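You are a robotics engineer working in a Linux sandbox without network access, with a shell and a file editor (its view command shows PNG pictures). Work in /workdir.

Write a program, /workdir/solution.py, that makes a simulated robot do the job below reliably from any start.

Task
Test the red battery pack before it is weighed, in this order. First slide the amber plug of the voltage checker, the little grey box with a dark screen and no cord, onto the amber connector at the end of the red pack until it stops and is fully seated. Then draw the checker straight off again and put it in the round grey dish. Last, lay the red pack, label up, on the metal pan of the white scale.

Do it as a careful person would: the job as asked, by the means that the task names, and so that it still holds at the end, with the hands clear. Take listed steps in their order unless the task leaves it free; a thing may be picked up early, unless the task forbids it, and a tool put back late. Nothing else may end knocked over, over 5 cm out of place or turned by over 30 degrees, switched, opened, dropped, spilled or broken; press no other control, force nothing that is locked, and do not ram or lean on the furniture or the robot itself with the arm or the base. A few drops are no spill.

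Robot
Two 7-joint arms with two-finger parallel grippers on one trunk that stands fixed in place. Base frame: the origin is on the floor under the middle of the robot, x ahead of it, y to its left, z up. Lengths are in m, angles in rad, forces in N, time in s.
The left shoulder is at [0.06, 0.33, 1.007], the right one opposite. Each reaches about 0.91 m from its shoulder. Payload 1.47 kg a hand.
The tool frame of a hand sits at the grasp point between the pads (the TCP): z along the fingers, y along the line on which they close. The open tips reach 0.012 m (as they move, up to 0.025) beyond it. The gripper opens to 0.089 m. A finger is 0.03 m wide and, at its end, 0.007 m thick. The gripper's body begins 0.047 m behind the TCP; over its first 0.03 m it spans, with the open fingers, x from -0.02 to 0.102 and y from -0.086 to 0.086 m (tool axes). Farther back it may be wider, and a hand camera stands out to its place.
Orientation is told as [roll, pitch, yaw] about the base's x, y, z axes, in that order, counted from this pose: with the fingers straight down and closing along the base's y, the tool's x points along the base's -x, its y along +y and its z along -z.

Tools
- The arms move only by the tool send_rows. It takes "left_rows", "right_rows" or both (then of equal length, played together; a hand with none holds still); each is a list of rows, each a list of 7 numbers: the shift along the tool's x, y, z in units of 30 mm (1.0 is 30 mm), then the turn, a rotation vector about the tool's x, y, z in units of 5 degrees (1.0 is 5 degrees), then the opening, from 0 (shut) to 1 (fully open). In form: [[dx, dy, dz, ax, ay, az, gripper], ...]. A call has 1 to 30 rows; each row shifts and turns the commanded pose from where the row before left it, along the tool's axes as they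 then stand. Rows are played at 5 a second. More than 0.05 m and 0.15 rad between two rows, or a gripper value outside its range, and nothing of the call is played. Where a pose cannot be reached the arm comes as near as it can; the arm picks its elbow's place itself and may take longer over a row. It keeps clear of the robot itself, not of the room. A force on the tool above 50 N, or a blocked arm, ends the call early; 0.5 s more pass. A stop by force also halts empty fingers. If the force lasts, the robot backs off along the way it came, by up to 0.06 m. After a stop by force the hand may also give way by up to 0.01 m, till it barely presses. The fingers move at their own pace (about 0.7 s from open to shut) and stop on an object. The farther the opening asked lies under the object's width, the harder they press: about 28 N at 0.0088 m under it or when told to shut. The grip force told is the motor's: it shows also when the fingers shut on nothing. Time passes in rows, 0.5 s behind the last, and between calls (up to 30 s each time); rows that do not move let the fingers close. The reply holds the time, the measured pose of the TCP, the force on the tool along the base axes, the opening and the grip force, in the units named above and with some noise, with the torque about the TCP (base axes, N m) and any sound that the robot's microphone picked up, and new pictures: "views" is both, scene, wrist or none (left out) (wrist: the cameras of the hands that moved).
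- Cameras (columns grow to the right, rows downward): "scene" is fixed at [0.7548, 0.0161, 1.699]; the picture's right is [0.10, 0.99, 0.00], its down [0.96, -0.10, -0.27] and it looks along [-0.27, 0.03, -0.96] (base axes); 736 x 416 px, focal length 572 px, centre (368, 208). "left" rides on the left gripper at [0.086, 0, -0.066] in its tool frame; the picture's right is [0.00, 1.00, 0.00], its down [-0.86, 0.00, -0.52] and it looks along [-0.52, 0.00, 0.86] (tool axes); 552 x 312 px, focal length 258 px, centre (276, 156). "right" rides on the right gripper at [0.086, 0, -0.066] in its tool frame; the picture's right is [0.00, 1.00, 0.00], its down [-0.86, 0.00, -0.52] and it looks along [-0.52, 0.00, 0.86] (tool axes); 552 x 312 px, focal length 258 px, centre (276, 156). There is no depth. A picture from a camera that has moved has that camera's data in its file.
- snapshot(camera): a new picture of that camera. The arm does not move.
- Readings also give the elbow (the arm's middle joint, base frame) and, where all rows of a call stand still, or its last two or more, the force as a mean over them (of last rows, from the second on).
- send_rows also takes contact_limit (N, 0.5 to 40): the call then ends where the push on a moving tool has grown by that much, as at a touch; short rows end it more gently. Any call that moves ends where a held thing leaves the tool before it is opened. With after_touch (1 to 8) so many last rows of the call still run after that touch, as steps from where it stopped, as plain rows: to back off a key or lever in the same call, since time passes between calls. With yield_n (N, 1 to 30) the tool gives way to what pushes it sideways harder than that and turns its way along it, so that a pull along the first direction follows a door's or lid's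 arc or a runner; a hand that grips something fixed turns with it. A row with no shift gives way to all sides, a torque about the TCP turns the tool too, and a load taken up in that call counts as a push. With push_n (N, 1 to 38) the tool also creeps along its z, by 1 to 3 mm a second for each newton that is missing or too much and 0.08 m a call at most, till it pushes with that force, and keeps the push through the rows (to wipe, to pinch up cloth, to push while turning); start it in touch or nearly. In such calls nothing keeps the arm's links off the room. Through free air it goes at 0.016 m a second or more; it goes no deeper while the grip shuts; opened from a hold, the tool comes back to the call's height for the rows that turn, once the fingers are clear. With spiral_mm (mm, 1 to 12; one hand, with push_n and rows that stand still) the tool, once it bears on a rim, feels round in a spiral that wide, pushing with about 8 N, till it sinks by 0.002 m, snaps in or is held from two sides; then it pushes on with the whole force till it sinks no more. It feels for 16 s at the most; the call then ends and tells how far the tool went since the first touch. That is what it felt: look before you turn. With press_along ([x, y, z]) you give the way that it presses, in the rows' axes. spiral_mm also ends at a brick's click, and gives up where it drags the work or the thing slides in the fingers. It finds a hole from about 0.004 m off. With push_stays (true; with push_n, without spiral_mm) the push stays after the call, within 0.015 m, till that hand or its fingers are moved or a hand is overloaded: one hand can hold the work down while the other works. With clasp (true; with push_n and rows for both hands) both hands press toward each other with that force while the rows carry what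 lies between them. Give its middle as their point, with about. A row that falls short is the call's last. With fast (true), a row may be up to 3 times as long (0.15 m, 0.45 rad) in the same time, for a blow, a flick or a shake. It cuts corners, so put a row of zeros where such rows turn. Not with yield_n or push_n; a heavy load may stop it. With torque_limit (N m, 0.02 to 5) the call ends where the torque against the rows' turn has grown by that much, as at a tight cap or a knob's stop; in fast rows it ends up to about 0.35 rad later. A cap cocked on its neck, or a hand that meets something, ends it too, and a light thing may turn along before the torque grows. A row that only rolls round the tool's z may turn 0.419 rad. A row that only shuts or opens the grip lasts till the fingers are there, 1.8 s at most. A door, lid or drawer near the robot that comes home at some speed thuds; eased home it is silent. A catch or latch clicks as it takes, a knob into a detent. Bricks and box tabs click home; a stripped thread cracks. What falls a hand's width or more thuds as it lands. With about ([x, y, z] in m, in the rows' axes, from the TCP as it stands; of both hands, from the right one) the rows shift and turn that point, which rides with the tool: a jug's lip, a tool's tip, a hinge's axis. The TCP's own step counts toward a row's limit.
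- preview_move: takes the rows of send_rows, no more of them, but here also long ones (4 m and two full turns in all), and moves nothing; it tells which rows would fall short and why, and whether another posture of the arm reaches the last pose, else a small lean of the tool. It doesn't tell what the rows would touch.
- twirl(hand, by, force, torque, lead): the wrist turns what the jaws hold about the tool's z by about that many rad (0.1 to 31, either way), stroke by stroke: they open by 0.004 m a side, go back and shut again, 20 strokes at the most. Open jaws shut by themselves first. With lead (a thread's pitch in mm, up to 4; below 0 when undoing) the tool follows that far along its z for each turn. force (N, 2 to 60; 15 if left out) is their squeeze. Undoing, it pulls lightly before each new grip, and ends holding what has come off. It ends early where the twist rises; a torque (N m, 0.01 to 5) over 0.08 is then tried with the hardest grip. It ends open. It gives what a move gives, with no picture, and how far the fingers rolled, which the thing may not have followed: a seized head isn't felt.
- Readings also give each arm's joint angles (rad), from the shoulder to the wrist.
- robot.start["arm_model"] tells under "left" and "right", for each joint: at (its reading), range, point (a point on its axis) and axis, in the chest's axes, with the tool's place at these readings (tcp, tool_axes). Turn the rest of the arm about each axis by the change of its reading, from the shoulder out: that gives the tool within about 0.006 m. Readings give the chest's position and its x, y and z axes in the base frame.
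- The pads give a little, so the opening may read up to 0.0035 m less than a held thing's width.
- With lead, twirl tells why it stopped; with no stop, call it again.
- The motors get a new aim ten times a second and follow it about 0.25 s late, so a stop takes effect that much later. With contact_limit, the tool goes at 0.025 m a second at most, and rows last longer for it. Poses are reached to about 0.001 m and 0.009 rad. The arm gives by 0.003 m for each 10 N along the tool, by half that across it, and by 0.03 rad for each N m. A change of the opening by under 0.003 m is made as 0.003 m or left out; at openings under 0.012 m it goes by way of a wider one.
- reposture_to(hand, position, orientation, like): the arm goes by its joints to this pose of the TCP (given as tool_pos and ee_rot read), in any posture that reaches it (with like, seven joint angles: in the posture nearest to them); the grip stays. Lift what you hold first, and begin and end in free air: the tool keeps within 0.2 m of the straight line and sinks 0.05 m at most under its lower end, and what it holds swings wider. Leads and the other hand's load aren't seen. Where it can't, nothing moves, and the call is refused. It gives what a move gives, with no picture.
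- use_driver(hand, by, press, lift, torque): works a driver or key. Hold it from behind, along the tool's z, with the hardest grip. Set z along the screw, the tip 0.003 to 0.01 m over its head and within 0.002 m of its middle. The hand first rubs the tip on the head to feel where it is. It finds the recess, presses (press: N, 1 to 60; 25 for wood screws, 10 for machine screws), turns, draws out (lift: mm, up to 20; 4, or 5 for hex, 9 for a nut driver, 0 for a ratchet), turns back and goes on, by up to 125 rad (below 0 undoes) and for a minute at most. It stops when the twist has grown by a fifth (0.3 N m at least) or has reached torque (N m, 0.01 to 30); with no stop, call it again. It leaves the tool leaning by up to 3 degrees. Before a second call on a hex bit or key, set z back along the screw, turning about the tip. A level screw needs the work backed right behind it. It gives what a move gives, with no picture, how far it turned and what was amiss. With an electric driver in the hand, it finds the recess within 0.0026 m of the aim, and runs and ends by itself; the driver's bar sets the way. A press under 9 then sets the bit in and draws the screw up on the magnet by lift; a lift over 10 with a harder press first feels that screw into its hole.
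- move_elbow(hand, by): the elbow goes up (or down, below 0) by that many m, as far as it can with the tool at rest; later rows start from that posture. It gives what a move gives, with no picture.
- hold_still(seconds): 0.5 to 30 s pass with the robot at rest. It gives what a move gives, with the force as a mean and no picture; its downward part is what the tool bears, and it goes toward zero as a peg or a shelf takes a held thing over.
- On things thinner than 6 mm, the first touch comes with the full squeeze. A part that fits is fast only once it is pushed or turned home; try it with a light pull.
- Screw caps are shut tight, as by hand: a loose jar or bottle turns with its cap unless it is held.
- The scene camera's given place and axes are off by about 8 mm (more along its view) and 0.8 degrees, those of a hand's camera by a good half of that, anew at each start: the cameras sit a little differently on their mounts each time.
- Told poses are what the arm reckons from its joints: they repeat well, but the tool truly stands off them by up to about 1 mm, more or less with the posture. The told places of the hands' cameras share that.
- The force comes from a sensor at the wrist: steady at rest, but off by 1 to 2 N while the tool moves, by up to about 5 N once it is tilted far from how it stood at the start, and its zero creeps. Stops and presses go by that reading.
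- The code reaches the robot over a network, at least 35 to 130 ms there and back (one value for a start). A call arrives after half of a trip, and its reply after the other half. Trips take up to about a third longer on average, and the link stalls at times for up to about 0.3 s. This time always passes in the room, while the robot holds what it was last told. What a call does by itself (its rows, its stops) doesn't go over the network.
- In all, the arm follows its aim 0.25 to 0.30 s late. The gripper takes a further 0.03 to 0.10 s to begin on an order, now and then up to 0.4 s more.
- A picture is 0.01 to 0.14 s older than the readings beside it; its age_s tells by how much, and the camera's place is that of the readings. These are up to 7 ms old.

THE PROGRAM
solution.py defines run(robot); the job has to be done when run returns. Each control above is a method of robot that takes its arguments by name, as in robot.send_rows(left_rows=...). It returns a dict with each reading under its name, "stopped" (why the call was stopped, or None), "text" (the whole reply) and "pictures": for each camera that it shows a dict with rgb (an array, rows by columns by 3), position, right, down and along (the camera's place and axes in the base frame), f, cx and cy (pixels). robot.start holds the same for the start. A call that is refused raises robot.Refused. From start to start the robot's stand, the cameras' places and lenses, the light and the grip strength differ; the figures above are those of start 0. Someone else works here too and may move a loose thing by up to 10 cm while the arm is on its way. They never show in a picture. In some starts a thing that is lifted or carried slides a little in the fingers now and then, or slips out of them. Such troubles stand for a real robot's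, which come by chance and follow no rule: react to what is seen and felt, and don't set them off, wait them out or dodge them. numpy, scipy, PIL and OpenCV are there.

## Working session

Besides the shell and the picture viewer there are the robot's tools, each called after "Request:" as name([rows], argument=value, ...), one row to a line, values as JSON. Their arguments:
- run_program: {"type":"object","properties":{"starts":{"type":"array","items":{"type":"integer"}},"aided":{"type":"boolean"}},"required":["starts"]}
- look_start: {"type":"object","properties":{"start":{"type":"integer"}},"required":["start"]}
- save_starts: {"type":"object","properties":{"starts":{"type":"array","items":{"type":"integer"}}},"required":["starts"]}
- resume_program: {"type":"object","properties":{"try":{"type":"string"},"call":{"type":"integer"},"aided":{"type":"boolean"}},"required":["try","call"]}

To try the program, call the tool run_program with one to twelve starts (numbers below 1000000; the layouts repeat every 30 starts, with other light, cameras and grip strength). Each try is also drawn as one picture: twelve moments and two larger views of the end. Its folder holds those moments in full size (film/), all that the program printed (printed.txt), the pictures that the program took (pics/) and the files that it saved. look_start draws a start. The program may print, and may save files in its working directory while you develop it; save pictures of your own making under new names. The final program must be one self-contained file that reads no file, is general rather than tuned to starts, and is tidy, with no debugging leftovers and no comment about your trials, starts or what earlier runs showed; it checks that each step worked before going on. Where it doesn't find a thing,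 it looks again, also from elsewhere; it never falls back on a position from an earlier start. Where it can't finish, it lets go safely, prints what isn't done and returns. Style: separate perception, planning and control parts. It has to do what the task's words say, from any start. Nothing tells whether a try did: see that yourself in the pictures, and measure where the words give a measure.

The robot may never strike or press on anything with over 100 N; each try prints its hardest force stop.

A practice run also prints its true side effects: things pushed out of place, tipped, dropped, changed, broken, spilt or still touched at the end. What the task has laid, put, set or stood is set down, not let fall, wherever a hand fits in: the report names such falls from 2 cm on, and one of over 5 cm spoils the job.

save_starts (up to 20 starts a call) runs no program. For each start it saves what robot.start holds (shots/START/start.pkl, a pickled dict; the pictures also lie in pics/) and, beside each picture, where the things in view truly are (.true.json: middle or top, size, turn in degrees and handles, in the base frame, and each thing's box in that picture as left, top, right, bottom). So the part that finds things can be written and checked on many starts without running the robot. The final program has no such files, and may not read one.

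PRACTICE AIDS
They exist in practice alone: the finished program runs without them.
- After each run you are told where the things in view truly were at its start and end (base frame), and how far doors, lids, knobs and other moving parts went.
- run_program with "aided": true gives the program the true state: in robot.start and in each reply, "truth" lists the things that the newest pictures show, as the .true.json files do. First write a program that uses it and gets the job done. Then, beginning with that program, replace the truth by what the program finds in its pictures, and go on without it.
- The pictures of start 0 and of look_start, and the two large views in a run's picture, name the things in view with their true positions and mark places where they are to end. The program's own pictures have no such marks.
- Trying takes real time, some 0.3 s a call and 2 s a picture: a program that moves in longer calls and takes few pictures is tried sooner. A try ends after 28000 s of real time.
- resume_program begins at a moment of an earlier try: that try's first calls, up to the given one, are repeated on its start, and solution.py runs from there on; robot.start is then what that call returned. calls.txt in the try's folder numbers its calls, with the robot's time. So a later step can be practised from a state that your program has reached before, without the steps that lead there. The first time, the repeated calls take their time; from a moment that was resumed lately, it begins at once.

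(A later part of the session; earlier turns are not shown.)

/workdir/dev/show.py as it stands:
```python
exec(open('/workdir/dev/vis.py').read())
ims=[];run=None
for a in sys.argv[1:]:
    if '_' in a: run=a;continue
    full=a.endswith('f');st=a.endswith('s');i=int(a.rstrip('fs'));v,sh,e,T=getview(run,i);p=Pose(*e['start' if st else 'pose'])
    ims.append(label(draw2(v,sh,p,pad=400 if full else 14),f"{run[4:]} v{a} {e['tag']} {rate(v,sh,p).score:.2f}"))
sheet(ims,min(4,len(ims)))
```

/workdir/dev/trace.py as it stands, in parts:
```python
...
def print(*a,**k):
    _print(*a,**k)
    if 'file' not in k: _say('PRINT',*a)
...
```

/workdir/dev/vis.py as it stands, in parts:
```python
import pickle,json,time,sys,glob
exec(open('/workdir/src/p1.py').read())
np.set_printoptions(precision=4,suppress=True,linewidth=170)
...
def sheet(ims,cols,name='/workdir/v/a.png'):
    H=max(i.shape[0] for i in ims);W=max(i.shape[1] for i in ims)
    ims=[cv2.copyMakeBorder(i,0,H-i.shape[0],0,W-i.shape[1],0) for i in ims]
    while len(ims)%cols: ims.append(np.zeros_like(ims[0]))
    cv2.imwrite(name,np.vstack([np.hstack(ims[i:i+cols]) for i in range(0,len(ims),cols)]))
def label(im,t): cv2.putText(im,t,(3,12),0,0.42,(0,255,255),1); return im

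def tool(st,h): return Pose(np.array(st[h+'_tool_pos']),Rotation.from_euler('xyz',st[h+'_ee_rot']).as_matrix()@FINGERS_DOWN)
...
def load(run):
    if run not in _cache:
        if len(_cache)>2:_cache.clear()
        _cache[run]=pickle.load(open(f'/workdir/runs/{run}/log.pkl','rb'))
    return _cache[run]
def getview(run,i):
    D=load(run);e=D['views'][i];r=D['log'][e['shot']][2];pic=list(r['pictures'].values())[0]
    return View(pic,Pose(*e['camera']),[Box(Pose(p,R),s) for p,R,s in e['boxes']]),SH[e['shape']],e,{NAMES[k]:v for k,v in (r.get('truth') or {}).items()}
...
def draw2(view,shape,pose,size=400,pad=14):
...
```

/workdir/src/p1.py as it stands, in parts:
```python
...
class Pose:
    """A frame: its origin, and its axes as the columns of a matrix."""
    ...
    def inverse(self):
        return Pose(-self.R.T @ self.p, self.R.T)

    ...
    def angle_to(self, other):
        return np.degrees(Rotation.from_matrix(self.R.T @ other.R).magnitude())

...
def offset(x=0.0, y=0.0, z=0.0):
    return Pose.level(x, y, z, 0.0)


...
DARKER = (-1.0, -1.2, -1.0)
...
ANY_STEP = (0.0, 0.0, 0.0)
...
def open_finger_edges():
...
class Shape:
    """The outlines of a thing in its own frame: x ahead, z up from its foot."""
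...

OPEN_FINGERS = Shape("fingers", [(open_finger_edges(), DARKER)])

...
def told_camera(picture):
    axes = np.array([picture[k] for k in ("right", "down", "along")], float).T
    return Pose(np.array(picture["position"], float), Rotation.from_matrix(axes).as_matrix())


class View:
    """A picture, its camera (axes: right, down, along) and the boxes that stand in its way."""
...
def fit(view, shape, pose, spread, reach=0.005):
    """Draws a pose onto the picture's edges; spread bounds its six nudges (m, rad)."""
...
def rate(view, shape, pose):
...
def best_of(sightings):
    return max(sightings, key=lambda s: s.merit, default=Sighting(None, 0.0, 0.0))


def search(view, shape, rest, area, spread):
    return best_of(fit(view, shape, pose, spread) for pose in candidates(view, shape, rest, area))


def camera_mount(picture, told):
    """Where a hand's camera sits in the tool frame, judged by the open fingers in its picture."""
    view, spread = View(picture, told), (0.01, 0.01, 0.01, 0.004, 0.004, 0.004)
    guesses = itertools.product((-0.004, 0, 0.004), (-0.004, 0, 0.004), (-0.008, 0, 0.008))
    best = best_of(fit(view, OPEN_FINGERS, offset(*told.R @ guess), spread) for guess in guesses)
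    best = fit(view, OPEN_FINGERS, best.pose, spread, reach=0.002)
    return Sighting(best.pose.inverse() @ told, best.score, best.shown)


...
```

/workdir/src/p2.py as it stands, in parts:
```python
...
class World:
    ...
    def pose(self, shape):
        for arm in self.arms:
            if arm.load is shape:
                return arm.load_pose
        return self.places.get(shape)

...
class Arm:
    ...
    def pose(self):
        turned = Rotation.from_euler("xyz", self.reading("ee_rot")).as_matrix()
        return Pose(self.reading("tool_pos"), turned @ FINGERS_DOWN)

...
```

```bash
cd /workdir && grep -H "calib" runs/027*/trace.txt | grep True | cut -c1-130; cat > dev/t22.py <<'E'
exec(open('/workdir/dev/vis.py').read())
ims=[]
for a in sys.argv[1:]:
    if '_' in a: run=a;continue
    v,sh,e,T=getview(run,int(a)); p=Pose(*e['pose'])
    ims.append(label(draw2(v,sh,p,size=780,pad=25),f"{run} v{a} {rate(v,sh,p).score:.2f} f{v.focal:.0f}"))
sheet(ims,2)
E
python dev/t22.py 027_start35 0 7 11 027_start30 0 3 027_start28 0 3 027_start39 0
```

```text
runs/027_start28/trace.txt:  12.8     v0 calib True fingers n28 s1.00 sh0.94 (-1.5 0.9 -4.2 h-0.1 p-0.0 r0.2) d (-0.0 -0.0 0.0 h-0
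runs/027_start28/trace.txt:  21.0     v3 calib True fingers n28 s0.81 sh0.94 (6.2 -3.7 -11.4 h0.1 p0.1 r-0.1) d (0.0 -0.1 -0.0 h-0
runs/027_start29/trace.txt:  13.1     v0 calib True fingers n28 s1.00 sh1.00 (-3.8 2.8 2.2 h-0.6 p-0.2 r0.0) d (0.0 -0.1 0.0 h-0.2
runs/027_start29/trace.txt:  20.7     v3 calib True fingers n28 s0.85 sh0.84 (-1.6 1.2 -10.9 h-0.4 p-0.2 r-0.1) d (-0.0 -0.1 -0.0 
runs/027_start30/trace.txt:  13.5     v0 calib True fingers n28 s1.00 sh0.97 (-4.3 -0.3 -0.8 h0.2 p-0.6 r-0.2) d (-0.0 -0.0 -0.0 h
runs/027_start30/trace.txt:  20.9     v3 calib True fingers n28 s0.77 sh0.94 (-2.5 -7.6 -6.1 h0.3 p0.2 r0.4) d (-0.0 0.1 0.0 h0.2 
runs/027_start31/trace.txt:  13.5     v0 calib True fingers n28 s1.00 sh1.00 (0.2 -0.5 2.0 h-0.2 p-0.1 r0.3) d (-0.0 -0.0 0.0 h-0.
runs/027_start31/trace.txt:  21.8     v3 calib True fingers n28 s0.92 sh1.00 (5.7 1.0 -5.2 h0.3 p0.2 r0.1) d (0.0 0.0 -0.0 h0.1 p0
runs/027_start32/trace.txt:  13.4     v0 calib True fingers n28 s1.00 sh0.98 (-1.9 -2.0 0.1 h0.2 p-0.2 r0.5) d (0.0 0.1 -0.0 h0.1 
runs/027_start32/trace.txt:  22.4     v3 calib True fingers n28 s0.92 sh1.00 (0.9 1.4 -1.9 h-0.0 p-0.0 r0.0) d (-0.0 -0.0 -0.0 h-0
runs/027_start33/trace.txt:  13.3     v0 calib True fingers n28 s1.00 sh1.00 (2.3 -1.0 1.0 h0.4 p0.5 r-0.3) d (0.0 0.0 0.0 h0.1 p0
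runs/027_start33/trace.txt:  21.7     v3 calib True fingers n28 s0.88 sh0.94 (-1.9 -2.2 -5.5 h-0.1 p0.1 r0.2) d (0.0 0.0 -0.0 h0.0
runs/027_start34/trace.txt:  12.9     v0 calib True fingers n28 s0.99 sh1.00 (-4.5 6.3 3.8 h-0.2 p0.0 r-0.5) d (0.0 -0.1 0.0 h-0.1
runs/027_start34/trace.txt:  21.8     v3 calib True fingers n28 s0.88 sh0.94 (2.9 2.8 -7.5 h-0.1 p-0.2 r-0.2) d (-0.0 -0.0 0.0 h-0
runs/027_start35/trace.txt:  34.2     v7 calib True fingers n28 s0.82 sh0.97 (12.6 -1.2 -6.9 h0.0 p0.5 r-0.4) d (0.0 -0.1 -0.0 h-0
runs/027_start35/trace.txt:  52.3     v11 calib True fingers n28 s0.79 sh0.97 (-6.9 -1.5 1.0 h-0.1 p-0.2 r0.0) d (-0.0 -0.0 0.0 h-
runs/027_start36/trace.txt:  13.8     v0 calib True fingers n28 s1.00 sh0.97 (-4.8 1.9 -0.1 h-0.2 p-0.5 r-0.1) d (-0.0 -0.0 0.0 h-
runs/027_start36/trace.txt:  21.9     v3 calib True fingers n28 s0.92 sh1.00 (3.8 1.3 -5.0 h-0.1 p0.1 r0.3) d (0.0 0.0 -0.0 h0.0 p
runs/027_start37/trace.txt:  13.5     v0 calib True fingers n28 s1.00 sh0.97 (-4.3 0.9 -1.0 h0.1 p-0.3 r-0.2) d (-0.0 0.0 0.0 h0.0
runs/027_start37/trace.txt:  21.8     v3 calib True fingers n28 s0.94 sh1.00 (-4.1 -2.5 0.5 h-0.1 p-0.3 r0.1) d (0.0 0.0 -0.0 h0.0
runs/027_start38/trace.txt:  13.9     v0 calib True fingers n28 s1.00 sh1.00 (-4.9 1.1 4.1 h0.0 p-0.5 r-0.1) d (-0.0 -0.0 0.0 h-0.
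runs/027_start38/trace.txt:  22.9     v3 calib True fingers n28 s0.84 sh0.78 (0.5 0.8 -15.0 h0.1 p-0.1 r-0.0) d (-0.0 0.0 0.0 h0.0
runs/027_start39/trace.txt:  13.0     v0 calib True fingers n28 s0.96 sh1.00 (1.3 -6.9 1.7 h-0.0 p-0.3 r0.5) d (0.0 0.0 -0.0 h0.1 
runs/027_start39/trace.txt:  21.0     v3 calib True fingers n28 s0.96 sh1.00 (-3.1 -0.7 10.2 h0.3 p-0.2 r-0.1) d (-0.0 0.0 0.0 h0.
```

View /workdir/v/a.png

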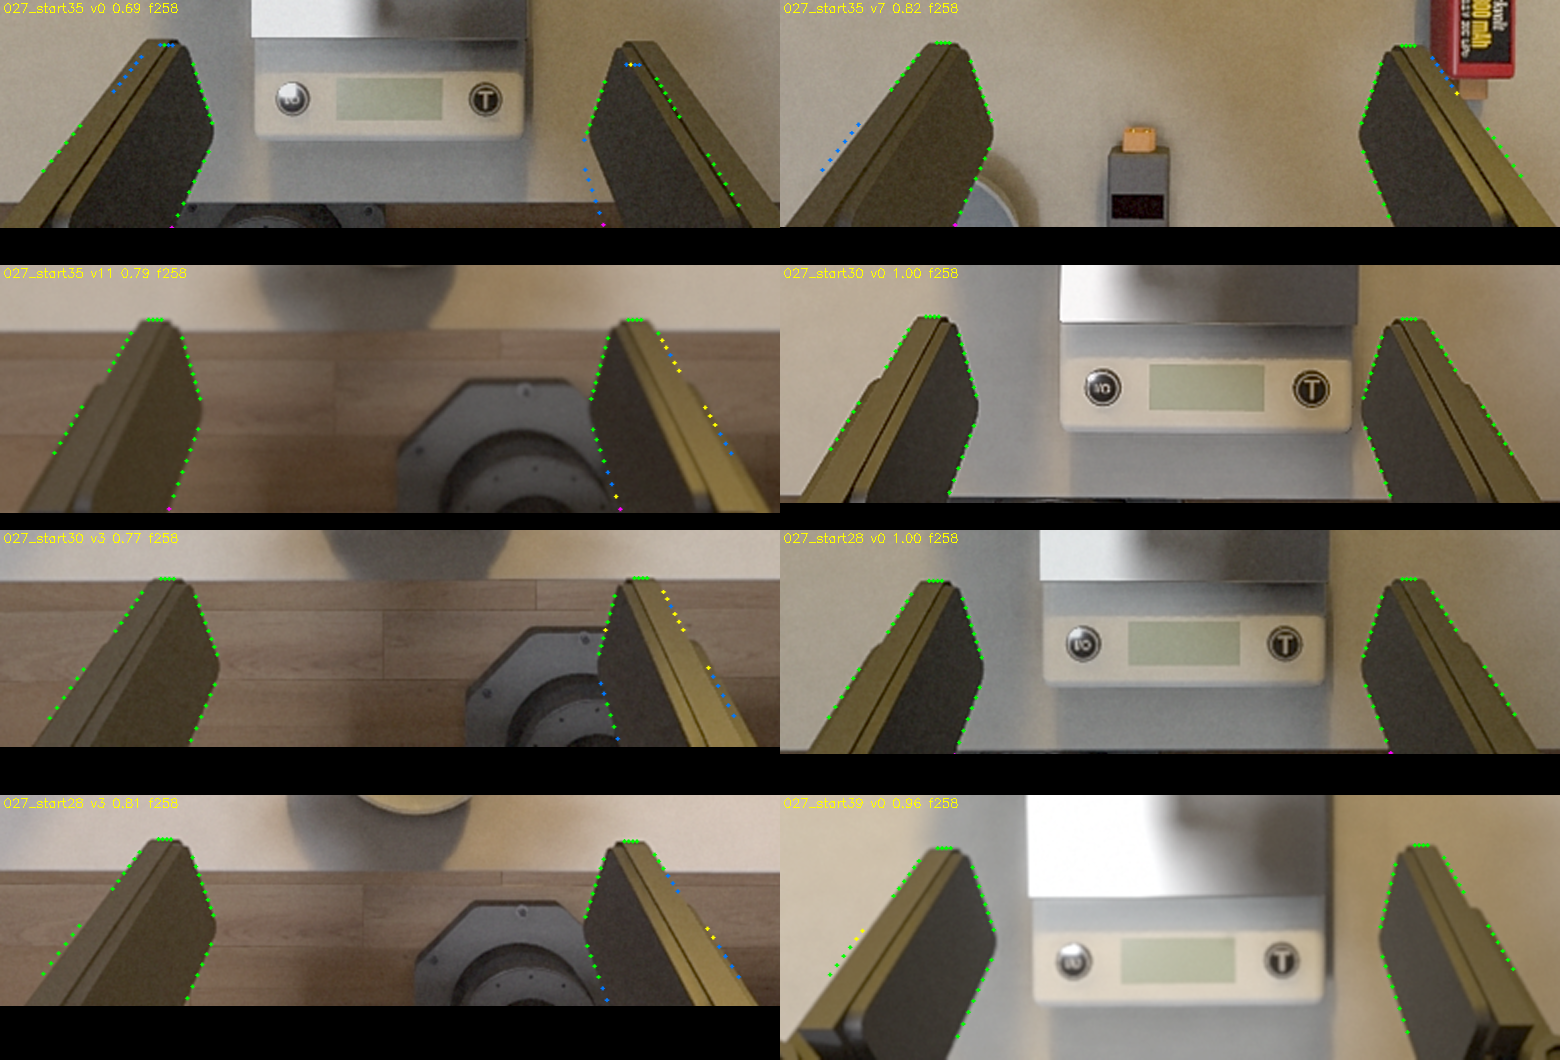

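```bash
cd /workdir && cat > dev/t23.py <<'E'
exec(open('/workdir/dev/vis.py').read()); exec(open('/workdir/src/p2.py').read())
import os
ANYF=Shape("fingers",[(open_finger_edges(),ANY_STEP)])
def cm(picture,told,S,xs,zs):
    view,spread=View(picture,told),(0.01,0.01,0.01,0.004,0.004,0.004)
    ss=[fit(view,S,offset(*told.R@g),spread) for g in itertools.product(xs,xs,zs)]
    best=best_of(ss); b=fit(view,S,best.pose,spread,reach=0.002)
    return b,ss
runs=[os.path.basename(r) for r in sorted(glob.glob('/workdir/runs/01[68]*')+glob.glob('/workdir/runs/027*'))][int(sys.argv[1])::2]
X=np.linspace(-.012,.012,7); Z=(-.01,0,.01)
for run in runs:
    D=load(run); st=D['start']
    for side in('right','left'):
        told=tool(st,side).inverse()@told_camera(st['pictures'][side])
        pics=[r['pictures'][side] for n,k,r in D['log'] if n=='snapshot' and k['camera']==side]
        k=0 if side=='right' else 2
        t=time.time(); ref,_=cm(pics[2],told,OPEN_FINGERS,X,Z); t=time.time()-t
        o=f"{run} {side[0]} t{t:.1f} ref {ref.merit:.2f} {np.round(told.R.T@ref.pose.p*1e3)}"
        for S in(OPEN_FINGERS,ANYF):
            b,ss=cm(pics[0],told,S,X,Z)
            wrong=best_of(s for s in ss if np.linalg.norm(s.pose.p-b.pose.p)>.0025)
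            o+=f" | {b.merit:.2f} wrong {wrong.merit:.2f} d{np.round((b.pose.p-ref.pose.p)*1e3,1)} a{b.pose.angle_to(ref.pose):.2f}"
        print(o,flush=True)
E
export OMP_NUM_THREADS=1; (python dev/t23.py 0 > /tmp/a0 2>&1 &  python dev/t23.py 1 > /tmp/a1 2>&1; wait); cat /tmp/a0 /tmp/a1 | sort -k2,2 -s | cut -c5-
```

```text
start101 l t0.6 ref 0.91 [1. 3. 2.] | 0.93 wrong 0.63 d[ 0.  0. -0.] a0.10 | 1.00 wrong 0.70 d[ 0.  0. -0.] a0.12
start13 l t0.6 ref 0.92 [-2. -2. 10.] | 0.98 wrong 0.60 d[ 0.  0. -0.] a0.09 | 1.00 wrong 0.68 d[ 0.  0. -0.] a0.15
start15 l t0.6 ref 0.93 [  2.   3. -14.] | 0.88 wrong 0.74 d[ 0.1  0.1 -0. ] a0.23 | 0.98 wrong 0.78 d[-0.1 -0.1  0. ] a0.35
start17 l t0.6 ref 0.90 [-5.  6. -8.] | 0.83 wrong 0.70 d[ 0.  0. -0.] a0.14 | 0.95 wrong 0.75 d[ 0.  0. -0.] a0.12
start19 l t0.6 ref 0.83 [  1.  -4. -14.] | 0.87 wrong 0.65 d[ 0.   0.2 -0. ] a0.30 | 0.92 wrong 0.75 d[ 0.   0.1 -0. ] a0.25
start21 l t0.6 ref 0.98 [-5.  3.  0.] | 0.92 wrong 0.62 d[-0.1 -0.1  0. ] a0.16 | 0.98 wrong 0.71 d[-0. -0. -0.] a0.06
start23 l t0.6 ref 0.96 [5. 2. 3.] | 0.95 wrong 0.58 d[ 0.   0.1 -0.1] a0.25 | 0.99 wrong 0.66 d[ 0.1  0.1 -0.1] a0.25
start25 l t0.6 ref 0.95 [ 2.  1. -7.] | 0.90 wrong 0.78 d[ 0.1  0.1 -0. ] a0.26 | 0.99 wrong 0.82 d[ 0. -0. -0.] a0.03
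start28 l t0.6 ref 0.86 [ -4.   1. -13.] | 0.81 wrong 0.70 d[ 0.   0.1 -0. ] a0.22 | 0.92 wrong 0.77 d[ 0.   0.1 -0. ] a0.24
start30 l t0.6 ref 0.85 [-8.  5. -4.] | 0.78 wrong 0.73 d[0.  0.  0.1] a0.19 | 0.92 wrong 0.79 d[-0.   0.   0.1] a0.22
start32 l t0.6 ref 0.96 [ 1.  0. -2.] | 0.92 wrong 0.63 d[ 0.1  0.  -0.1] a0.29 | 0.99 wrong 0.66 d[ 0.1  0.  -0.1] a0.28
start34 l t0.6 ref 0.93 [ 3.  2. -8.] | 0.88 wrong 0.69 d[0.1 0.1 0.1] a0.40 | 0.97 wrong 0.74 d[0.  0.  0.1] a0.18
start36 l t0.6 ref 0.98 [ 1. -1. -6.] | 0.92 wrong 0.66 d[ 0.1  0.1 -0. ] a0.31 | 0.98 wrong 0.73 d[0.  0.1 0. ] a0.18
start38 l t0.6 ref 0.90 [  1.   7. -13.] | 0.84 wrong 0.71 d[ 0.  0. -0.] a0.16 | 0.97 wrong 0.73 d[-0. -0.  0.] a0.25
start12 l t0.6 ref 0.89 [ 3.  1. -7.] | 0.90 wrong 0.69 d[ 0.1  0.1 -0. ] a0.26 | 0.99 wrong 0.74 d[ 0.1  0.  -0. ] a0.07
start14 l t0.6 ref 0.98 [-5. -3. -0.] | 0.95 wrong 0.68 d[-0.1  0.   0.1] a0.13 | 0.99 wrong 0.69 d[-0.   0.1  0. ] a0.28
start16 l t0.6 ref 0.97 [-2.  3.  3.] | 0.95 wrong 0.61 d[ 0.  -0.   0.1] a0.12 | 1.00 wrong 0.69 d[0. 0. 0.] a0.08
start18 l t0.6 ref 0.96 [-1.  1.  8.] | 0.97 wrong 0.62 d[-0. -0.  0.] a0.06 | 1.00 wrong 0.66 d[-0. -0. -0.] a0.04
start20 l t0.6 ref 0.95 [-5.  1. -3.] | 0.91 wrong 0.69 d[-0. -0.  0.] a0.15 | 0.97 wrong 0.73 d[0. 0. 0.] a0.12
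start22 l t0.6 ref 0.95 [ 0. -2.  2.] | 0.96 wrong 0.62 d[ 0.   0.  -0.1] a0.33 | 1.00 wrong 0.65 d[ 0.   0.  -0.1] a0.33
start24 l t0.6 ref 0.94 [ 3. -0.  4.] | 0.93 wrong 0.62 d[ 0.  0. -0.] a0.28 | 1.00 wrong 0.66 d[ 0.  0. -0.] a0.31
start26 l t0.6 ref 0.94 [-0.  2. -6.] | 0.89 wrong 0.57 d[ 0.   0.1 -0.1] a0.14 | 0.98 wrong 0.71 d[ 0.   0.1 -0.1] a0.11
start29 l t0.6 ref 0.92 [ 1.  7. -9.] | 0.85 wrong 0.69 d[ 0. -0.  0.] a0.07 | 0.98 wrong 0.76 d[ 0.1  0.1 -0. ] a0.17
start31 l t0.6 ref 0.92 [ 1. -2. -7.] | 0.92 wrong 0.61 d[ 0.1  0.2 -0. ] a0.40 | 0.98 wrong 0.70 d[0.  0.1 0. ] a0.31
start33 l t0.6 ref 0.97 [-2.  4. -4.] | 0.88 wrong 0.66 d[-0.  -0.1  0. ] a0.21 | 1.00 wrong 0.78 d[ 0.   0.1 -0. ] a0.15
start35 l t0.6 ref 0.90 [-1.  5.  5.] | 0.79 wrong 0.60 d[ 0.1 -0.1 -0. ] a0.22 | 0.93 wrong 0.68 d[ 0.2  0.  -0.1] a0.14
start37 l t0.6 ref 0.95 [-2.  3.  2.] | 0.94 wrong 0.62 d[-0.  -0.   0.1] a0.10 | 0.99 wrong 0.67 d[0.  0.  0.1] a0.07
start39 l t0.6 ref 0.91 [-1. -3. 10.] | 0.97 wrong 0.60 d[0.  0.1 0. ] a0.20 | 1.00 wrong 0.67 d[0.1 0.1 0. ] a0.27
start101 r t0.6 ref 0.95 [-0.  4. -1.] | 1.00 wrong 0.63 d[-0.   0.   0.1] a0.10 | 1.00 wrong 0.71 d[-0.   0.   0.1] a0.10
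start13 r t0.6 ref 0.96 [0. 7. 2.] | 1.00 wrong 0.66 d[ 0. -0.  0.] a0.09 | 1.00 wrong 0.72 d[ 0. -0.  0.] a0.09
start15 r t0.6 ref 0.98 [-3. -1.  6.] | 1.00 wrong 0.65 d[-0. -0. -0.] a0.05 | 1.00 wrong 0.73 d[-0. -0. -0.] a0.05
start17 r t0.6 ref 0.99 [ 1. -0.  8.] | 1.00 wrong 0.61 d[ 0. -0.  0.] a0.04 | 1.00 wrong 0.67 d[ 0. -0.  0.] a0.04
start19 r t0.6 ref 0.95 [-2.  1. -9.] | 1.00 wrong 0.68 d[0. 0. 0.] a0.06 | 1.00 wrong 0.70 d[0. 0. 0.] a0.06
start21 r t0.6 ref 0.96 [ 1. -1. -2.] | 1.00 wrong 0.64 d[ 0. -0.  0.] a0.04 | 1.00 wrong 0.70 d[ 0. -0.  0.] a0.04
start23 r t0.6 ref 0.97 [-2.  1.  5.] | 0.96 wrong 0.60 d[-0.  -0.   0.1] a0.07 | 0.99 wrong 0.71 d[-0.  -0.   0.1] a0.07
start25 r t0.6 ref 0.98 [-4.  1.  5.] | 1.00 wrong 0.61 d[-0. -0.  0.] a0.04 | 1.00 wrong 0.66 d[-0. -0.  0.] a0.03
start28 r t0.6 ref 0.96 [ 1.  3. -3.] | 1.00 wrong 0.66 d[ 0. -0.  0.] a0.03 | 1.00 wrong 0.74 d[ 0. -0.  0.] a0.03
start30 r t0.6 ref 0.95 [-0.  4.  1.] | 1.00 wrong 0.66 d[-0.  -0.1  0. ] a0.19 | 1.00 wrong 0.71 d[-0.  -0.1  0. ] a0.19
start32 r t0.6 ref 0.97 [-2.  2.  1.] | 1.00 wrong 0.62 d[-0. -0.  0.] a0.02 | 1.00 wrong 0.66 d[-0. -0.  0.] a0.02
start34 r t0.6 ref 0.85 [6. 2. 6.] | 0.99 wrong 0.65 d[-0.  -0.   0.1] a0.04 | 0.99 wrong 0.66 d[-0.  -0.   0.1] a0.04
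start36 r t0.6 ref 0.95 [2. 4. 2.] | 1.00 wrong 0.62 d[ 0. -0. -0.] a0.05 | 1.00 wrong 0.71 d[ 0. -0. -0.] a0.06
start38 r t0.6 ref 0.97 [1. 2. 6.] | 1.00 wrong 0.59 d[-0.  -0.   0.1] a0.05 | 1.00 wrong 0.68 d[-0.  -0.   0.1] a0.05
start12 r t0.6 ref 0.98 [1. 2. 3.] | 1.00 wrong 0.63 d[ 0.  -0.   0.1] a0.07 | 1.00 wrong 0.66 d[ 0.  -0.   0.1] a0.07
start14 r t0.6 ref 0.99 [0. 2. 5.] | 1.00 wrong 0.62 d[ 0.  -0.   0.1] a0.05 | 1.00 wrong 0.65 d[ 0.  -0.   0.1] a0.05
start16 r t0.6 ref 0.98 [ 5. -1. 12.] | 1.00 wrong 0.63 d[-0.  -0.1  0.1] a0.14 | 0.99 wrong 0.60 d[-0.  -0.   0.1] a0.04
start18 r t0.6 ref 0.90 [  0.   0. -13.] | 0.99 wrong 0.72 d[ 0.1  0.1 -0. ] a0.20 | 0.98 wrong 0.76 d[ 0.1  0.1 -0.1] a0.22
start20 r t0.6 ref 0.94 [4. 5. 2.] | 1.00 wrong 0.64 d[ 0.  -0.1  0. ] a0.15 | 1.00 wrong 0.68 d[-0.  -0.1  0. ] a0.15
start22 r t0.6 ref 0.96 [4. 1. 1.] | 1.00 wrong 0.62 d[ 0. -0. -0.] a0.03 | 1.00 wrong 0.70 d[ 0. -0. -0.] a0.02
start24 r t0.6 ref 0.85 [-3.  5.  4.] | 0.99 wrong 0.63 d[-0.  -0.1  0.1] a0.09 | 0.99 wrong 0.66 d[-0.  -0.1  0.1] a0.09
start26 r t0.6 ref 0.94 [ 0.  4. -2.] | 1.00 wrong 0.66 d[-0.  -0.   0.1] a0.08 | 1.00 wrong 0.68 d[-0.  -0.   0.1] a0.08
start29 r t0.6 ref 0.98 [3. 2. 4.] | 1.00 wrong 0.62 d[ 0. -0.  0.] a0.05 | 1.00 wrong 0.65 d[ 0. -0.  0.] a0.04
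start31 r t0.7 ref 0.98 [-1. -1.  2.] | 1.00 wrong 0.61 d[0.  0.  0.1] a0.09 | 1.00 wrong 0.69 d[0.  0.  0.1] a0.09
start33 r t0.6 ref 0.94 [-1. -2. -0.] | 1.00 wrong 0.62 d[ 0. -0.  0.] a0.06 | 1.00 wrong 0.69 d[ 0. -0.  0.] a0.06
start35 r t0.6 ref 0.76 [ -1.  -7. -13.] | 0.87 wrong 0.68 d[ 0. -0. -0.] a0.12 | 0.89 wrong 0.76 d[ 0. -0. -0.] a0.11
start37 r t0.6 ref 0.96 [1. 4. 1.] | 1.00 wrong 0.63 d[0.  0.1 0.1] a0.10 | 1.00 wrong 0.68 d[0.  0.1 0.1] a0.10
start39 r t0.6 ref 0.92 [-7. -2.  1.] | 0.96 wrong 0.63 d[-0.  -0.   0.1] a0.06 | 0.96 wrong 0.70 d[-0.  -0.   0.1] a0.06
```

```bash
cd /workdir && python - <<'E'
p='src/p1.py'; s=open(p).read()
s=s.replace('[(open_finger_edges(), DARKER)])','[(open_finger_edges(), ANY_STEP)])')
s=s.replace('''    guesses = itertools.product((-0.004, 0, 0.004), (-0.004, 0, 0.004), (-0.008, 0, 0.008))
''','''    across = np.linspace(-0.012, 0.012, 7)
    guesses = itertools.product(across, across, (-0.012, 0, 0.012))
''')
open(p,'w').write(s)
E
grep -n "line_up" -B3 -A9 runs/027_start35/trace.txt | cut -c1-200; grep -n "line_up" -B2 -A7 runs/027_start38/trace.txt | cut -c1-200; grep -h "follow.*checker" runs/027_start39/trace.txt | cut -c1-170
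```

```text
61- 126.6     v31 confirm True checker n1 s0.68 sh1.00 (611.7 61.5 749.9 h-90.0 p0.0 r0.0) d (-0.4 -0.5 -0.0 h0.0 p0.0 r0.0) err [ 0.7  0.5 -0.1] tilt90 yaw180.0
62- 132.2     v32 confirm True checker n1 s0.57 sh1.00 (611.5 60.9 749.9 h-89.5 p0.0 r-0.0) d (0.6 -0.2 -0.0 h0.5 p0.0 r-0.0) err [ 0.5 -0.1 -0.1] tilt90 yaw180.0
63- 133.9     v33 grasp checker n1 s0.56 sh0.70 (611.9 60.9 749.8 h-89.9 p0.6 r0.4) d (0.0 -0.2 -0.1 h0.1 p0.6 r-0.0) err [ 0.9 -0.1 -0.2] tilt90 yaw180.0
64: 133.9 # 110 line_up
65- 136.4     v34 follow sag0.0 checker n10 s0.59 sh0.70 (611.2 51.9 754.1 h-90.1 p0.7 r-0.2) d (0.0 0.2 2.2 h0.2 p0.2 r-0.0) err [ 1.2 -0.1  0. ] tilt90 yaw179.0
66- 137.9     v35 lineup red pack n1 s0.54 sh0.56 (611.0 -49.8 749.9 h89.4 p-0.0 r0.1) d (-0.4 -0.3 -0.0 h-0.1 p0.0 r-0.0) err [ 0.1 -1.3 -0.1] tilt90 yaw180.0
67- 137.9     v36 follow sag0.0 checker n10 s0.37 sh0.70 (611.7 43.0 753.6 h-90.3 p0.9 r-0.2) d (0.1 0.1 2.1 h0.0 p0.3 r-0.0) err [ 0.7  0.  -0.4] tilt90 yaw179.0
68- 137.9 PRINT Setback: the checker slid in the fingers
69- 137.9 # 115 clear_hands
70- 137.9 # 115 put_back left
71- 137.9 # 115 carry checker (611.5 60.9 749.9 h-89.5 p0.0 r-0.0)
72- 140.2     v37 follow sag0.0 checker n10 s0.41 sh0.70 (611.7 43.3 761.7 h-90.3 p0.8 r0.3) d (0.0 0.1 0.2 h0.0 p0.2 r-0.0) err [ 0.7  0.3 -0.4] tilt90 yaw179.0
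73- 141.5     v38 follow sag0.0 checker n10 s0.58 sh0.70 (611.9 60.9 761.4 h-89.5 p0.8 r-0.1) d (0.1 0.3 2.1 h0.3 p0.2 r0.0) err [ 0.9 -0.1  1.3] tilt90 yaw180.0
--
97- 198.7     v46 confirm True checker n1 s0.67 sh1.00 (612.7 60.0 749.9 h-89.5 p0.0 r0.0) d (0.3 -0.7 -0.0 h0.1 p0.0 r0.0) err [ 0.7  0.  -0.1] tilt90 yaw180.0
98- 204.4     v47 confirm True checker n1 s0.59 sh1.00 (612.4 60.1 749.9 h-89.3 p0.0 r-0.0) d (-0.1 -0.3 -0.0 h0.2 p0.0 r-0.0) err [ 0.4  0.1 -0.1] tilt90 yaw180.0
99- 205.8     v48 grasp checker n1 s0.63 sh0.70 (612.7 60.1 750.0 h-89.8 p0.6 r0.3) d (0.0 -0.1 0.1 h0.0 p0.6 r-0.0) err [ 0.7  0.1 -0.1] tilt90 yaw180.0
100: 205.8 # 164 line_up
101- 208.4     v49 follow sag0.0 checker n10 s0.49 sh0.70 (613.7 52.9 754.5 h-91.0 p0.6 r-0.1) d (0.0 0.2 2.0 h0.3 p0.1 r0.0) err [ 0.6 -0.1  0.5] tilt90 yaw178.0
102- 209.8     v50 lineup red pack n1 s0.57 sh0.56 (611.0 -49.7 749.9 h88.6 p0.0 r0.1) d (-0.8 0.0 -0.0 h-0.1 p0.0 r-0.0) err [ 0.2 -1.2 -0.1] tilt90 yaw179.0
103- 209.8     v51 follow sag0.0 checker n10 s0.47 sh0.70 (613.6 43.1 754.3 h-91.1 p-0.4 r-0.1) d (-0.0 0.1 2.5 h0.1 p-0.9 r0.0) err [ 0.5 -0.9  0.3] tilt90 yaw178.0
104- 211.2     v52 lineup red pack n1 s0.58 sh0.49 (610.8 -49.0 749.9 h88.6 p0.0 r0.1) d (0.6 0.2 -0.0 h-0.0 p0.0 r0.0) err [-0.  -0.5 -0.1] tilt90 yaw179.0
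105- 211.2     v53 follow sag0.0 checker n10 s0.42 sh0.70 (613.3 44.1 754.1 h-91.3 p0.7 r-0.2) d (0.0 0.1 -0.0 h0.1 p0.1 r0.0) err [ 0.2  0.1 -0. ] tilt90 yaw178.0
106- 212.9     v54 lineup red pack n1 s0.67 sh0.49 (611.0 -49.9 749.9 h88.5 p0.0 r0.1) d (-0.9 -0.2 0.0 h-0.1 p-0.0 r-0.0) err [ 0.2 -1.4 -0.1] tilt90 yaw179.0
107- 213.8       sq 1.5 F1.0 span 91.3 [0.4 1.  0.5] [-0.4 -1.5  0.4]
108- 214.6       sq 1.5 F2.7 span 91.0 [0.9 2.6 0.3] [-1.  -3.3  1.3]
109- 215.5       sq 1.5 F4.4 span 90.8 [0.4 4.5 0.6] [-0.6 -4.9  1.2]
48- 101.8     v24 confirm True checker n1 s0.60 sh1.00 (610.4 61.7 750.3 h-89.9 p0.0 r-0.0) d (-0.1 -0.2 -0.0 h0.3 p0.0 r-0.0) err [-0.6  0.7  0.3] tilt90 yaw180.0
49- 104.0     v25 grasp checker n1 s0.58 sh0.73 (610.6 61.7 750.3 h-90.1 p0.5 r0.1) d (0.0 -0.2 -0.0 h0.0 p0.5 r-0.0) err [-0.4  0.7  0.2] tilt90 yaw180.0
50: 104.0 # 80 line_up
51- 106.7     v26 follow sag0.0 checker n10 s0.51 sh0.73 (611.7 50.5 753.7 h-89.8 p0.7 r0.1) d (0.0 0.2 2.0 h0.2 p0.2 r-0.0) err [-0.3  0.5  0.7] tilt90 yaw180.0
52- 108.1     v27 lineup red pack n1 s0.62 sh0.29 (611.4 -48.8 750.3 h89.9 p0.0 r-0.1) d (2.0 -0.0 0.0 h0.0 p0.0 r0.0) err [0.4 1.7 0.3] tilt90 yaw180.0
53- 108.1     v28 follow sag0.0 checker n10 s0.49 sh0.73 (611.9 44.0 754.5 h-89.9 p0.5 r0.1) d (0.0 0.1 0.2 h0.1 p-0.0 r-0.0) err [-0.1 -0.   0.4] tilt90 yaw180.0
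54- 109.4     v29 lineup red pack n1 s0.58 sh0.24 (611.3 -50.5 750.3 h89.9 p0.0 r-0.1) d (-1.7 0.1 0.0 h-0.0 p-0.0 r-0.0) err [0.3 0.  0.3] tilt90 yaw180.0
55- 109.4     v30 follow sag0.0 checker n10 s0.47 sh0.73 (611.6 43.2 754.4 h-89.9 p0.4 r0.1) d (0.1 0.1 2.0 h0.1 p-0.1 r0.0) err [0.6 0.2 0.4] tilt90 yaw180.0
56- 111.0     v31 lineup red pack n1 s0.58 sh0.24 (611.4 -50.4 750.3 h89.9 p0.0 r-0.1) d (0.0 -0.1 0.0 h-0.0 p-0.0 r-0.0) err [0.4 0.1 0.3] tilt90 yaw180.0
57- 111.9       sq 1.5 F0.3 span 89.7 [-0.3  1.4 -0.3] [-0.1 -0.4  0.5]
  38.0     v9 follow sag0.0 checker n10 s0.88 sh0.73 (616.4 69.4 759.9 h-0.5 p-0.4 r0.2) d (0.0 0.1 3.9 h-0.1 p-0.4 r0.0) err [ 0.4 -0.6 -1.1] tilt90 yaw-91.0
  41.5     v10 follow sag0.0 checker n10 s0.75 sh0.73 (610.6 41.1 759.2 h-89.7 p-0.8 r0.2) d (-0.0 0.0 -0.2 h-0.0 p-0.7 r-0.0) err [-0.4 -0.9 -0.7] tilt90 yaw-180.0
  96.2     v25 follow sag0.0 checker n10 s0.63 sh0.74 (612.0 30.9 753.0 h-89.9 p0.6 r0.0) d (0.0 0.0 0.1 h0.1 p-0.1 r0.0) err [-0.  -1.1 -1. ] tilt90 yaw180.0
  97.5     v27 follow sag0.0 checker n10 s0.51 sh0.74 (611.2 22.7 752.8 h-89.9 p0.8 r-0.5) d (0.0 0.0 2.0 h0.1 p0.0 r0.0) err [-0.8 -0.3 -1.2] tilt90 yaw180.0
  98.5     v29 follow sag0.0 checker n10 s0.48 sh0.74 (612.2 21.1 754.0 h-90.0 p0.8 r0.0) d (0.0 0.1 -0.0 h0.2 p0.1 r-0.0) err [-0.8 -0.9 -1. ] tilt90 yaw180.0
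 123.2     v31 follow sag0.0 checker n10 s0.65 sh0.74 (611.7 23.4 753.7 h-89.9 p0.7 r-0.1) d (0.0 0.0 2.2 h0.1 p-0.2 r0.0) err [-0.3 -0.6 -0.3] tilt90 yaw-180.0
 125.5     v33 follow sag0.0 checker n10 s0.51 sh0.74 (611.7 23.5 779.9 h-90.0 p0.8 r-0.1) d (-0.0 0.1 2.0 h-0.1 p-0.1 r0.0) err [-0.3 -0.5 -1.2] tilt90 yaw-180.0
 126.8     v34 follow sag0.0 checker n10 s0.56 sh0.74 (607.7 53.7 780.9 h-90.0 p0.2 r0.1) d (0.0 0.0 0.1 h-0.2 p-0.5 r0.0) err [-0.3 -0.3 -1.2] tilt90 yaw-180.0
 128.1     v35 follow sag0.0 checker n10 s0.70 sh0.74 (603.6 82.4 780.3 h-89.9 p0.5 r0.1) d (-0.0 0.1 -0.0 h0.0 p-0.1 r0.0) err [-0.4 -0.6 -0.7] tilt90 yaw-180.0
 129.3     v36 follow sag0.0 checker n10 s0.71 sh0.74 (599.8 112.7 779.3 h-89.9 p0.6 r0.0) d (0.0 0.1 2.0 h-0.0 p-0.0 r0.0) err [-0.2 -1.3 -0.8] tilt90 yaw-180.0
 130.6     v37 follow sag0.0 checker n10 s0.67 sh0.74 (595.5 143.7 780.8 h-90.1 p1.4 r-0.0) d (0.1 0.1 0.1 h-0.2 p0.2 r-0.0) err [-0.5 -0.3 -1.4] tilt90 yaw-180.0
 131.9     v38 follow sag0.0 checker n10 s0.71 sh0.74 (591.8 172.1 781.4 h-90.1 p0.7 r0.1) d (-0.0 0.2 0.1 h-0.1 p0.1 r-0.0) err [-0.2 -0.9 -0.6] tilt90 yaw180.0
 133.0     v40 follow sag0.0 checker n10 s0.72 sh0.74 (591.6 171.9 779.8 h-90.1 p0.7 r0.1) d (-0.0 0.2 0.1 h-0.1 p0.1 r-0.0) err [-0.5 -1.1 -0.3] tilt90 yaw180.0
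 134.1     v41 follow sag0.0 checker n10 s0.70 sh0.74 (590.1 173.0 780.1 h-90.1 p0.6 r-0.5) d (-0.0 0.1 2.0 h-0.1 p-0.0 r-0.0) err [ 0.1 -1.  -1. ] tilt90 yaw180.0
```

```bash
cd /workdir && grep -n "sag12" -B2 -A2 runs/027_start35/trace.txt | cut -c1-190 | head; python dev/show.py 027_start35 33 34 36 53 027_start38 25 30 027_start39 29 9
```

```text
48- 100.9     v24 follow sag0.0 red pack n10 s0.86 sh0.75 (690.4 -51.0 760.4 h156.8 p-0.6 r0.5) d (0.1 -0.1 1.8 h-0.1 p-0.1 r-0.0) err [-0.7 -0.9  0.4] tilt90 yaw-113.0
49- 102.8     v25 follow sag0.0 red pack n10 s0.71 sh0.76 (663.8 -50.2 760.6 h135.1 p-0.4 r-0.3) d (0.0 0.2 -0.0 h0.1 p0.0 r-0.0) err [-0.1 -1.3 -0.4] tilt90 yaw-135.0
50: 104.7     v26 follow sag12.5 red pack n10 s0.75 sh0.76 (637.5 -49.2 748.6 h112.0 p-0.9 r-0.2) d (-0.2 -0.4 1.5 h-0.2 p-0.5 r0.0) err [-0.6  0.9 -1.3] tilt90 yaw-158.0
51: 107.7     v27 follow sag12.5 red pack n10 s0.75 sh0.76 (610.7 -48.7 760.8 h89.8 p-1.1 r-0.2) d (-0.1 -0.5 3.4 h-0.3 p-0.6 r0.0) err [-0.3  0.8 -1.1] tilt90 yaw-180.0
52- 107.7 # 90 set_down red pack 0.7498800888207197
53- 110.3   # 91 send_rows stopped: stopped in row 9 (right hand): the force on the tool changed by as much as was asked; the commanded pose now lies on the row's line, as far along as t hea
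```

View /workdir/v/a.png

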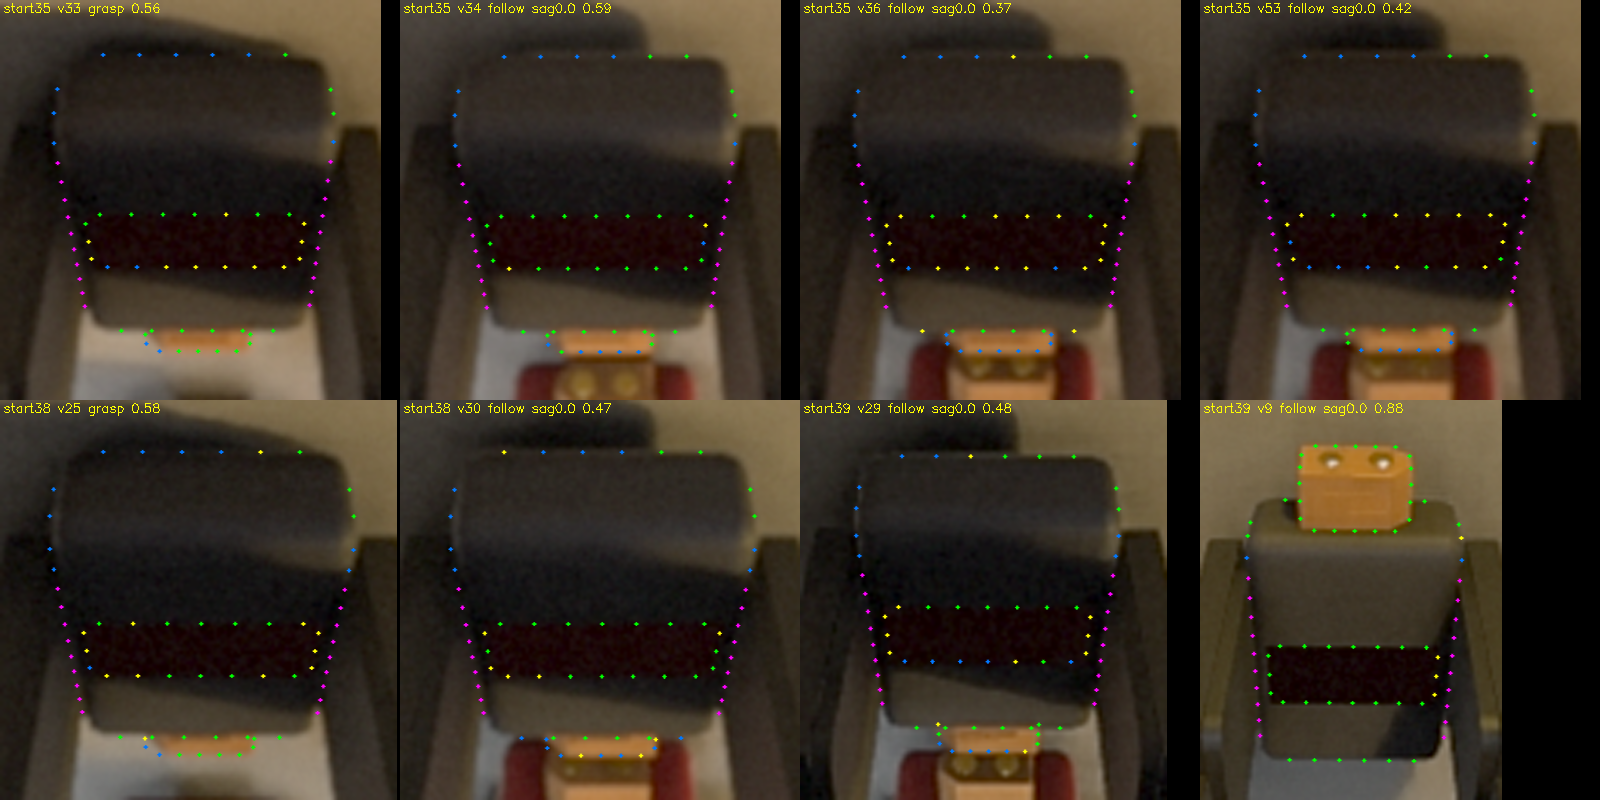

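```bash
cd /workdir && python - <<'E'
import re,glob,numpy as np
R=[]
for f in sorted(glob.glob('runs/01[89]*/trace.txt')+glob.glob('runs/02*/trace.txt')):
    g={}
    for l in open(f):
        m=re.search(r'v(\d+) (grasp|follow sag\S+) (red pack|checker) n\d+ s([\d.]+) sh([\d.]+).*?(?:err \[(.*?)\] tilt(\d+).*)?$',l)
        if not m: continue
        mer=float(m[4])*min(1,.5+float(m[5]))
        if m[2]=='grasp': g[m[3]]=mer; continue
        e=np.array(m[6].split(),float) if m[6] else np.zeros(3)
        R.append((round(mer/g[m[3]],2),round(mer,2),m[3],f[5:-10],m[1],m[2],e,m[7]))
R.sort(key=lambda r:r[0])
print(len(R))
for r in R[:26]: print(*r)
print('wrong z'); 
for r in R:
    if abs(r[6][2])>2.5 and r[0]>.5: print(*r)
E
```

```text
1356
0.11 0.08 red pack 024_start2 22 follow sag0.0 [  1.2 -22.3  47.8] 118
0.11 0.08 red pack 024_start2 23 follow sag0.0 [  1.  -22.9  29.1] 118
0.12 0.08 red pack 025_start4 31 follow sag0.0 [ -1.5 -12.8  41. ] 118
0.13 0.09 red pack 025_start4 30 follow sag0.0 [ -2.3 -12.9  41.2] 118
0.14 0.1 red pack 025_start0 21 follow sag0.0 [  1.6 -21.7  45.9] 116
0.14 0.1 red pack 025_start0 22 follow sag0.0 [  1.  -21.9  44.9] 116
0.36 0.29 red pack 025_start1 40 follow sag0.0 [ -3.1 -15.6  24.3] 115
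0.37 0.3 red pack 025_start1 41 follow sag0.0 [ -3.  -15.5  25.3] 115
0.38 0.32 red pack 025_start3 21 follow sag0.0 [  2.2 -23.1  37.4] 115
0.39 0.33 red pack 025_start3 20 follow sag0.0 [  1.8 -23.3  37. ] 115
0.53 0.41 red pack 019_start5 59 follow sag23.6 [ -0.2 -16.6  32. ] 129
0.57 0.44 red pack 019_start5 54 follow sag0.0 [  0.4 -17.9  28. ] 125
0.62 0.48 red pack 019_start5 55 follow sag23.6 [  0.2 -18.6  25.8] 125
0.65 0.5 red pack 019_start5 58 follow sag23.6 [  0.3 -17.7  26.2] 125
0.66 0.37 checker 027_start35 36 follow sag0.0 [ 0.7  0.  -0.4] 90
0.67 0.42 checker 027_start35 53 follow sag0.0 [ 0.2  0.1 -0. ] 90
0.69 0.61 red pack 027_start38 18 follow sag0.0 [-0.6 -0.   0.2] 90
0.69 0.48 checker 027_start39 29 follow sag0.0 [-0.8 -0.9 -1. ] 90
0.7 0.49 checker 023_start0 78 follow sag0.0 [-0.5 -0.4 -0.6] 90
0.73 0.41 checker 027_start35 37 follow sag0.0 [ 0.7  0.3 -0.4] 90
0.73 0.51 checker 027_start39 27 follow sag0.0 [-0.8 -0.3 -1.2] 90
0.73 0.51 checker 027_start39 33 follow sag0.0 [-0.3 -0.5 -1.2] 90
0.74 0.69 red pack 019_start3 17 follow sag0.0 [-0.6  0.5  0.1] 90
0.74 0.55 checker 020_start8 55 follow sag0.0 [ 0.3 -0.6  1.2] 89
0.74 0.51 checker 021_start10 49 follow sag2.1 [-0.2 -2.9 -1.7] 93
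0.74 0.57 checker 021_start13 110 follow sag0.0 [0.3 0.7 0.1] 90
wrong z
0.53 0.41 red pack 019_start5 59 follow sag23.6 [ -0.2 -16.6  32. ] 129
0.57 0.44 red pack 019_start5 54 follow sag0.0 [  0.4 -17.9  28. ] 125
0.62 0.48 red pack 019_start5 55 follow sag23.6 [  0.2 -18.6  25.8] 125
0.65 0.5 red pack 019_start5 58 follow sag23.6 [  0.3 -17.7  26.2] 125
0.74 0.64 red pack 025_start1 11 follow sag15.1 [-4.4  1.5 -3. ] 90
0.8 0.69 red pack 025_start1 10 follow sag15.1 [-3.5  1.7 -3.2] 90
0.86 0.44 checker 021_start12 45 follow sag0.0 [-0.3 -6.9 -3.3] 90
0.94 0.49 checker 021_start13 70 follow sag0.0 [ 0.9 -4.5 -3.2] 90
0.98 0.5 checker 021_start12 46 follow sag0.0 [-0.3 -6.8 -3.5] 90
1.0 0.5 checker 021_start11 105 follow sag0.0 [-1.1 -7.1 -4.2] 90
1.06 0.54 checker 021_start12 44 follow sag0.0 [-0.2 -6.4 -3.7] 90
1.1 0.56 checker 021_start12 42 follow sag0.0 [-0.1 -6.4 -3.1] 90
1.12 0.57 checker 021_start12 48 follow sag0.0 [ 0.  -7.2 -2.7] 90
1.12 0.57 checker 021_start12 49 follow sag0.0 [-0.6 -6.7 -3.2] 90
1.18 0.45 checker 021_start10 133 follow sag0.0 [-1.9 -6.9 -4.5] 90
1.18 0.59 checker 021_start11 104 follow sag0.0 [ 0.7 -7.3 -3.5] 90
1.18 0.6 checker 021_start12 47 follow sag0.0 [-0.8 -6.4 -3.3] 90
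1.2 0.6 checker 021_start11 106 follow sag0.0 [ 1.1 -7.3 -3.7] 90
1.22 0.62 checker 021_start12 50 follow sag0.0 [ 0.1 -7.1 -2.9] 90
1.23 0.64 checker 021_start13 69 follow sag0.0 [-0.3 -4.9 -3. ] 90
1.26 0.48 checker 021_start10 134 follow sag0.0 [-1.5 -6.5 -4.4] 90
1.27 0.61 checker 021_start10 82 follow sag0.0 [ 0.3 -5.1 -3. ] 90
1.3 0.6 checker 021_start11 67 follow sag0.0 [ 0.5 -7.8 -3.6] 90
1.3 0.65 checker 021_start11 107 follow sag0.0 [ 0.4 -6.6 -3.8] 90
1.3 0.69 checker 021_start13 126 follow sag0.0 [-0.1 -3.6 -3.2] 90
1.31 0.63 checker 021_start10 84 follow sag0.0 [-0.3 -5.  -2.9] 90
1.32 0.66 checker 021_start11 102 follow sag0.0 [ 0.5 -7.1 -4.1] 90
1.32 0.66 checker 021_start11 108 follow sag0.0 [ 0.7 -6.9 -4.3] 90
1.32 0.66 checker 021_start11 109 follow sag0.0 [ 0.6 -7.  -3.8] 90
1.35 0.65 checker 021_start10 85 follow sag0.0 [-0.  -4.5 -2.9] 90
1.42 0.74 checker 021_start13 67 follow sag0.0 [ 0.2 -4.8 -3.5] 90
1.45 0.77 checker 021_start13 124 follow sag0.0 [-0.2 -3.8 -3.3] 90
1.47 0.56 checker 021_start10 135 follow sag0.0 [-0.3 -6.8 -4.1] 90
1.61 0.61 checker 021_start10 131 follow sag0.0 [-0.3 -7.  -4.7] 90
1.61 0.61 checker 021_start10 139 follow sag0.0 [-0.6 -7.1 -4. ] 90
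1.71 0.65 checker 021_start10 136 follow sag0.0 [-0.3 -7.  -3.8] 90
1.74 0.66 checker 021_start10 137 follow sag0.0 [ 0.2 -6.6 -4.2] 90
1.74 0.66 checker 021_start10 138 follow sag0.0 [-0.6 -6.4 -4.2] 90
```

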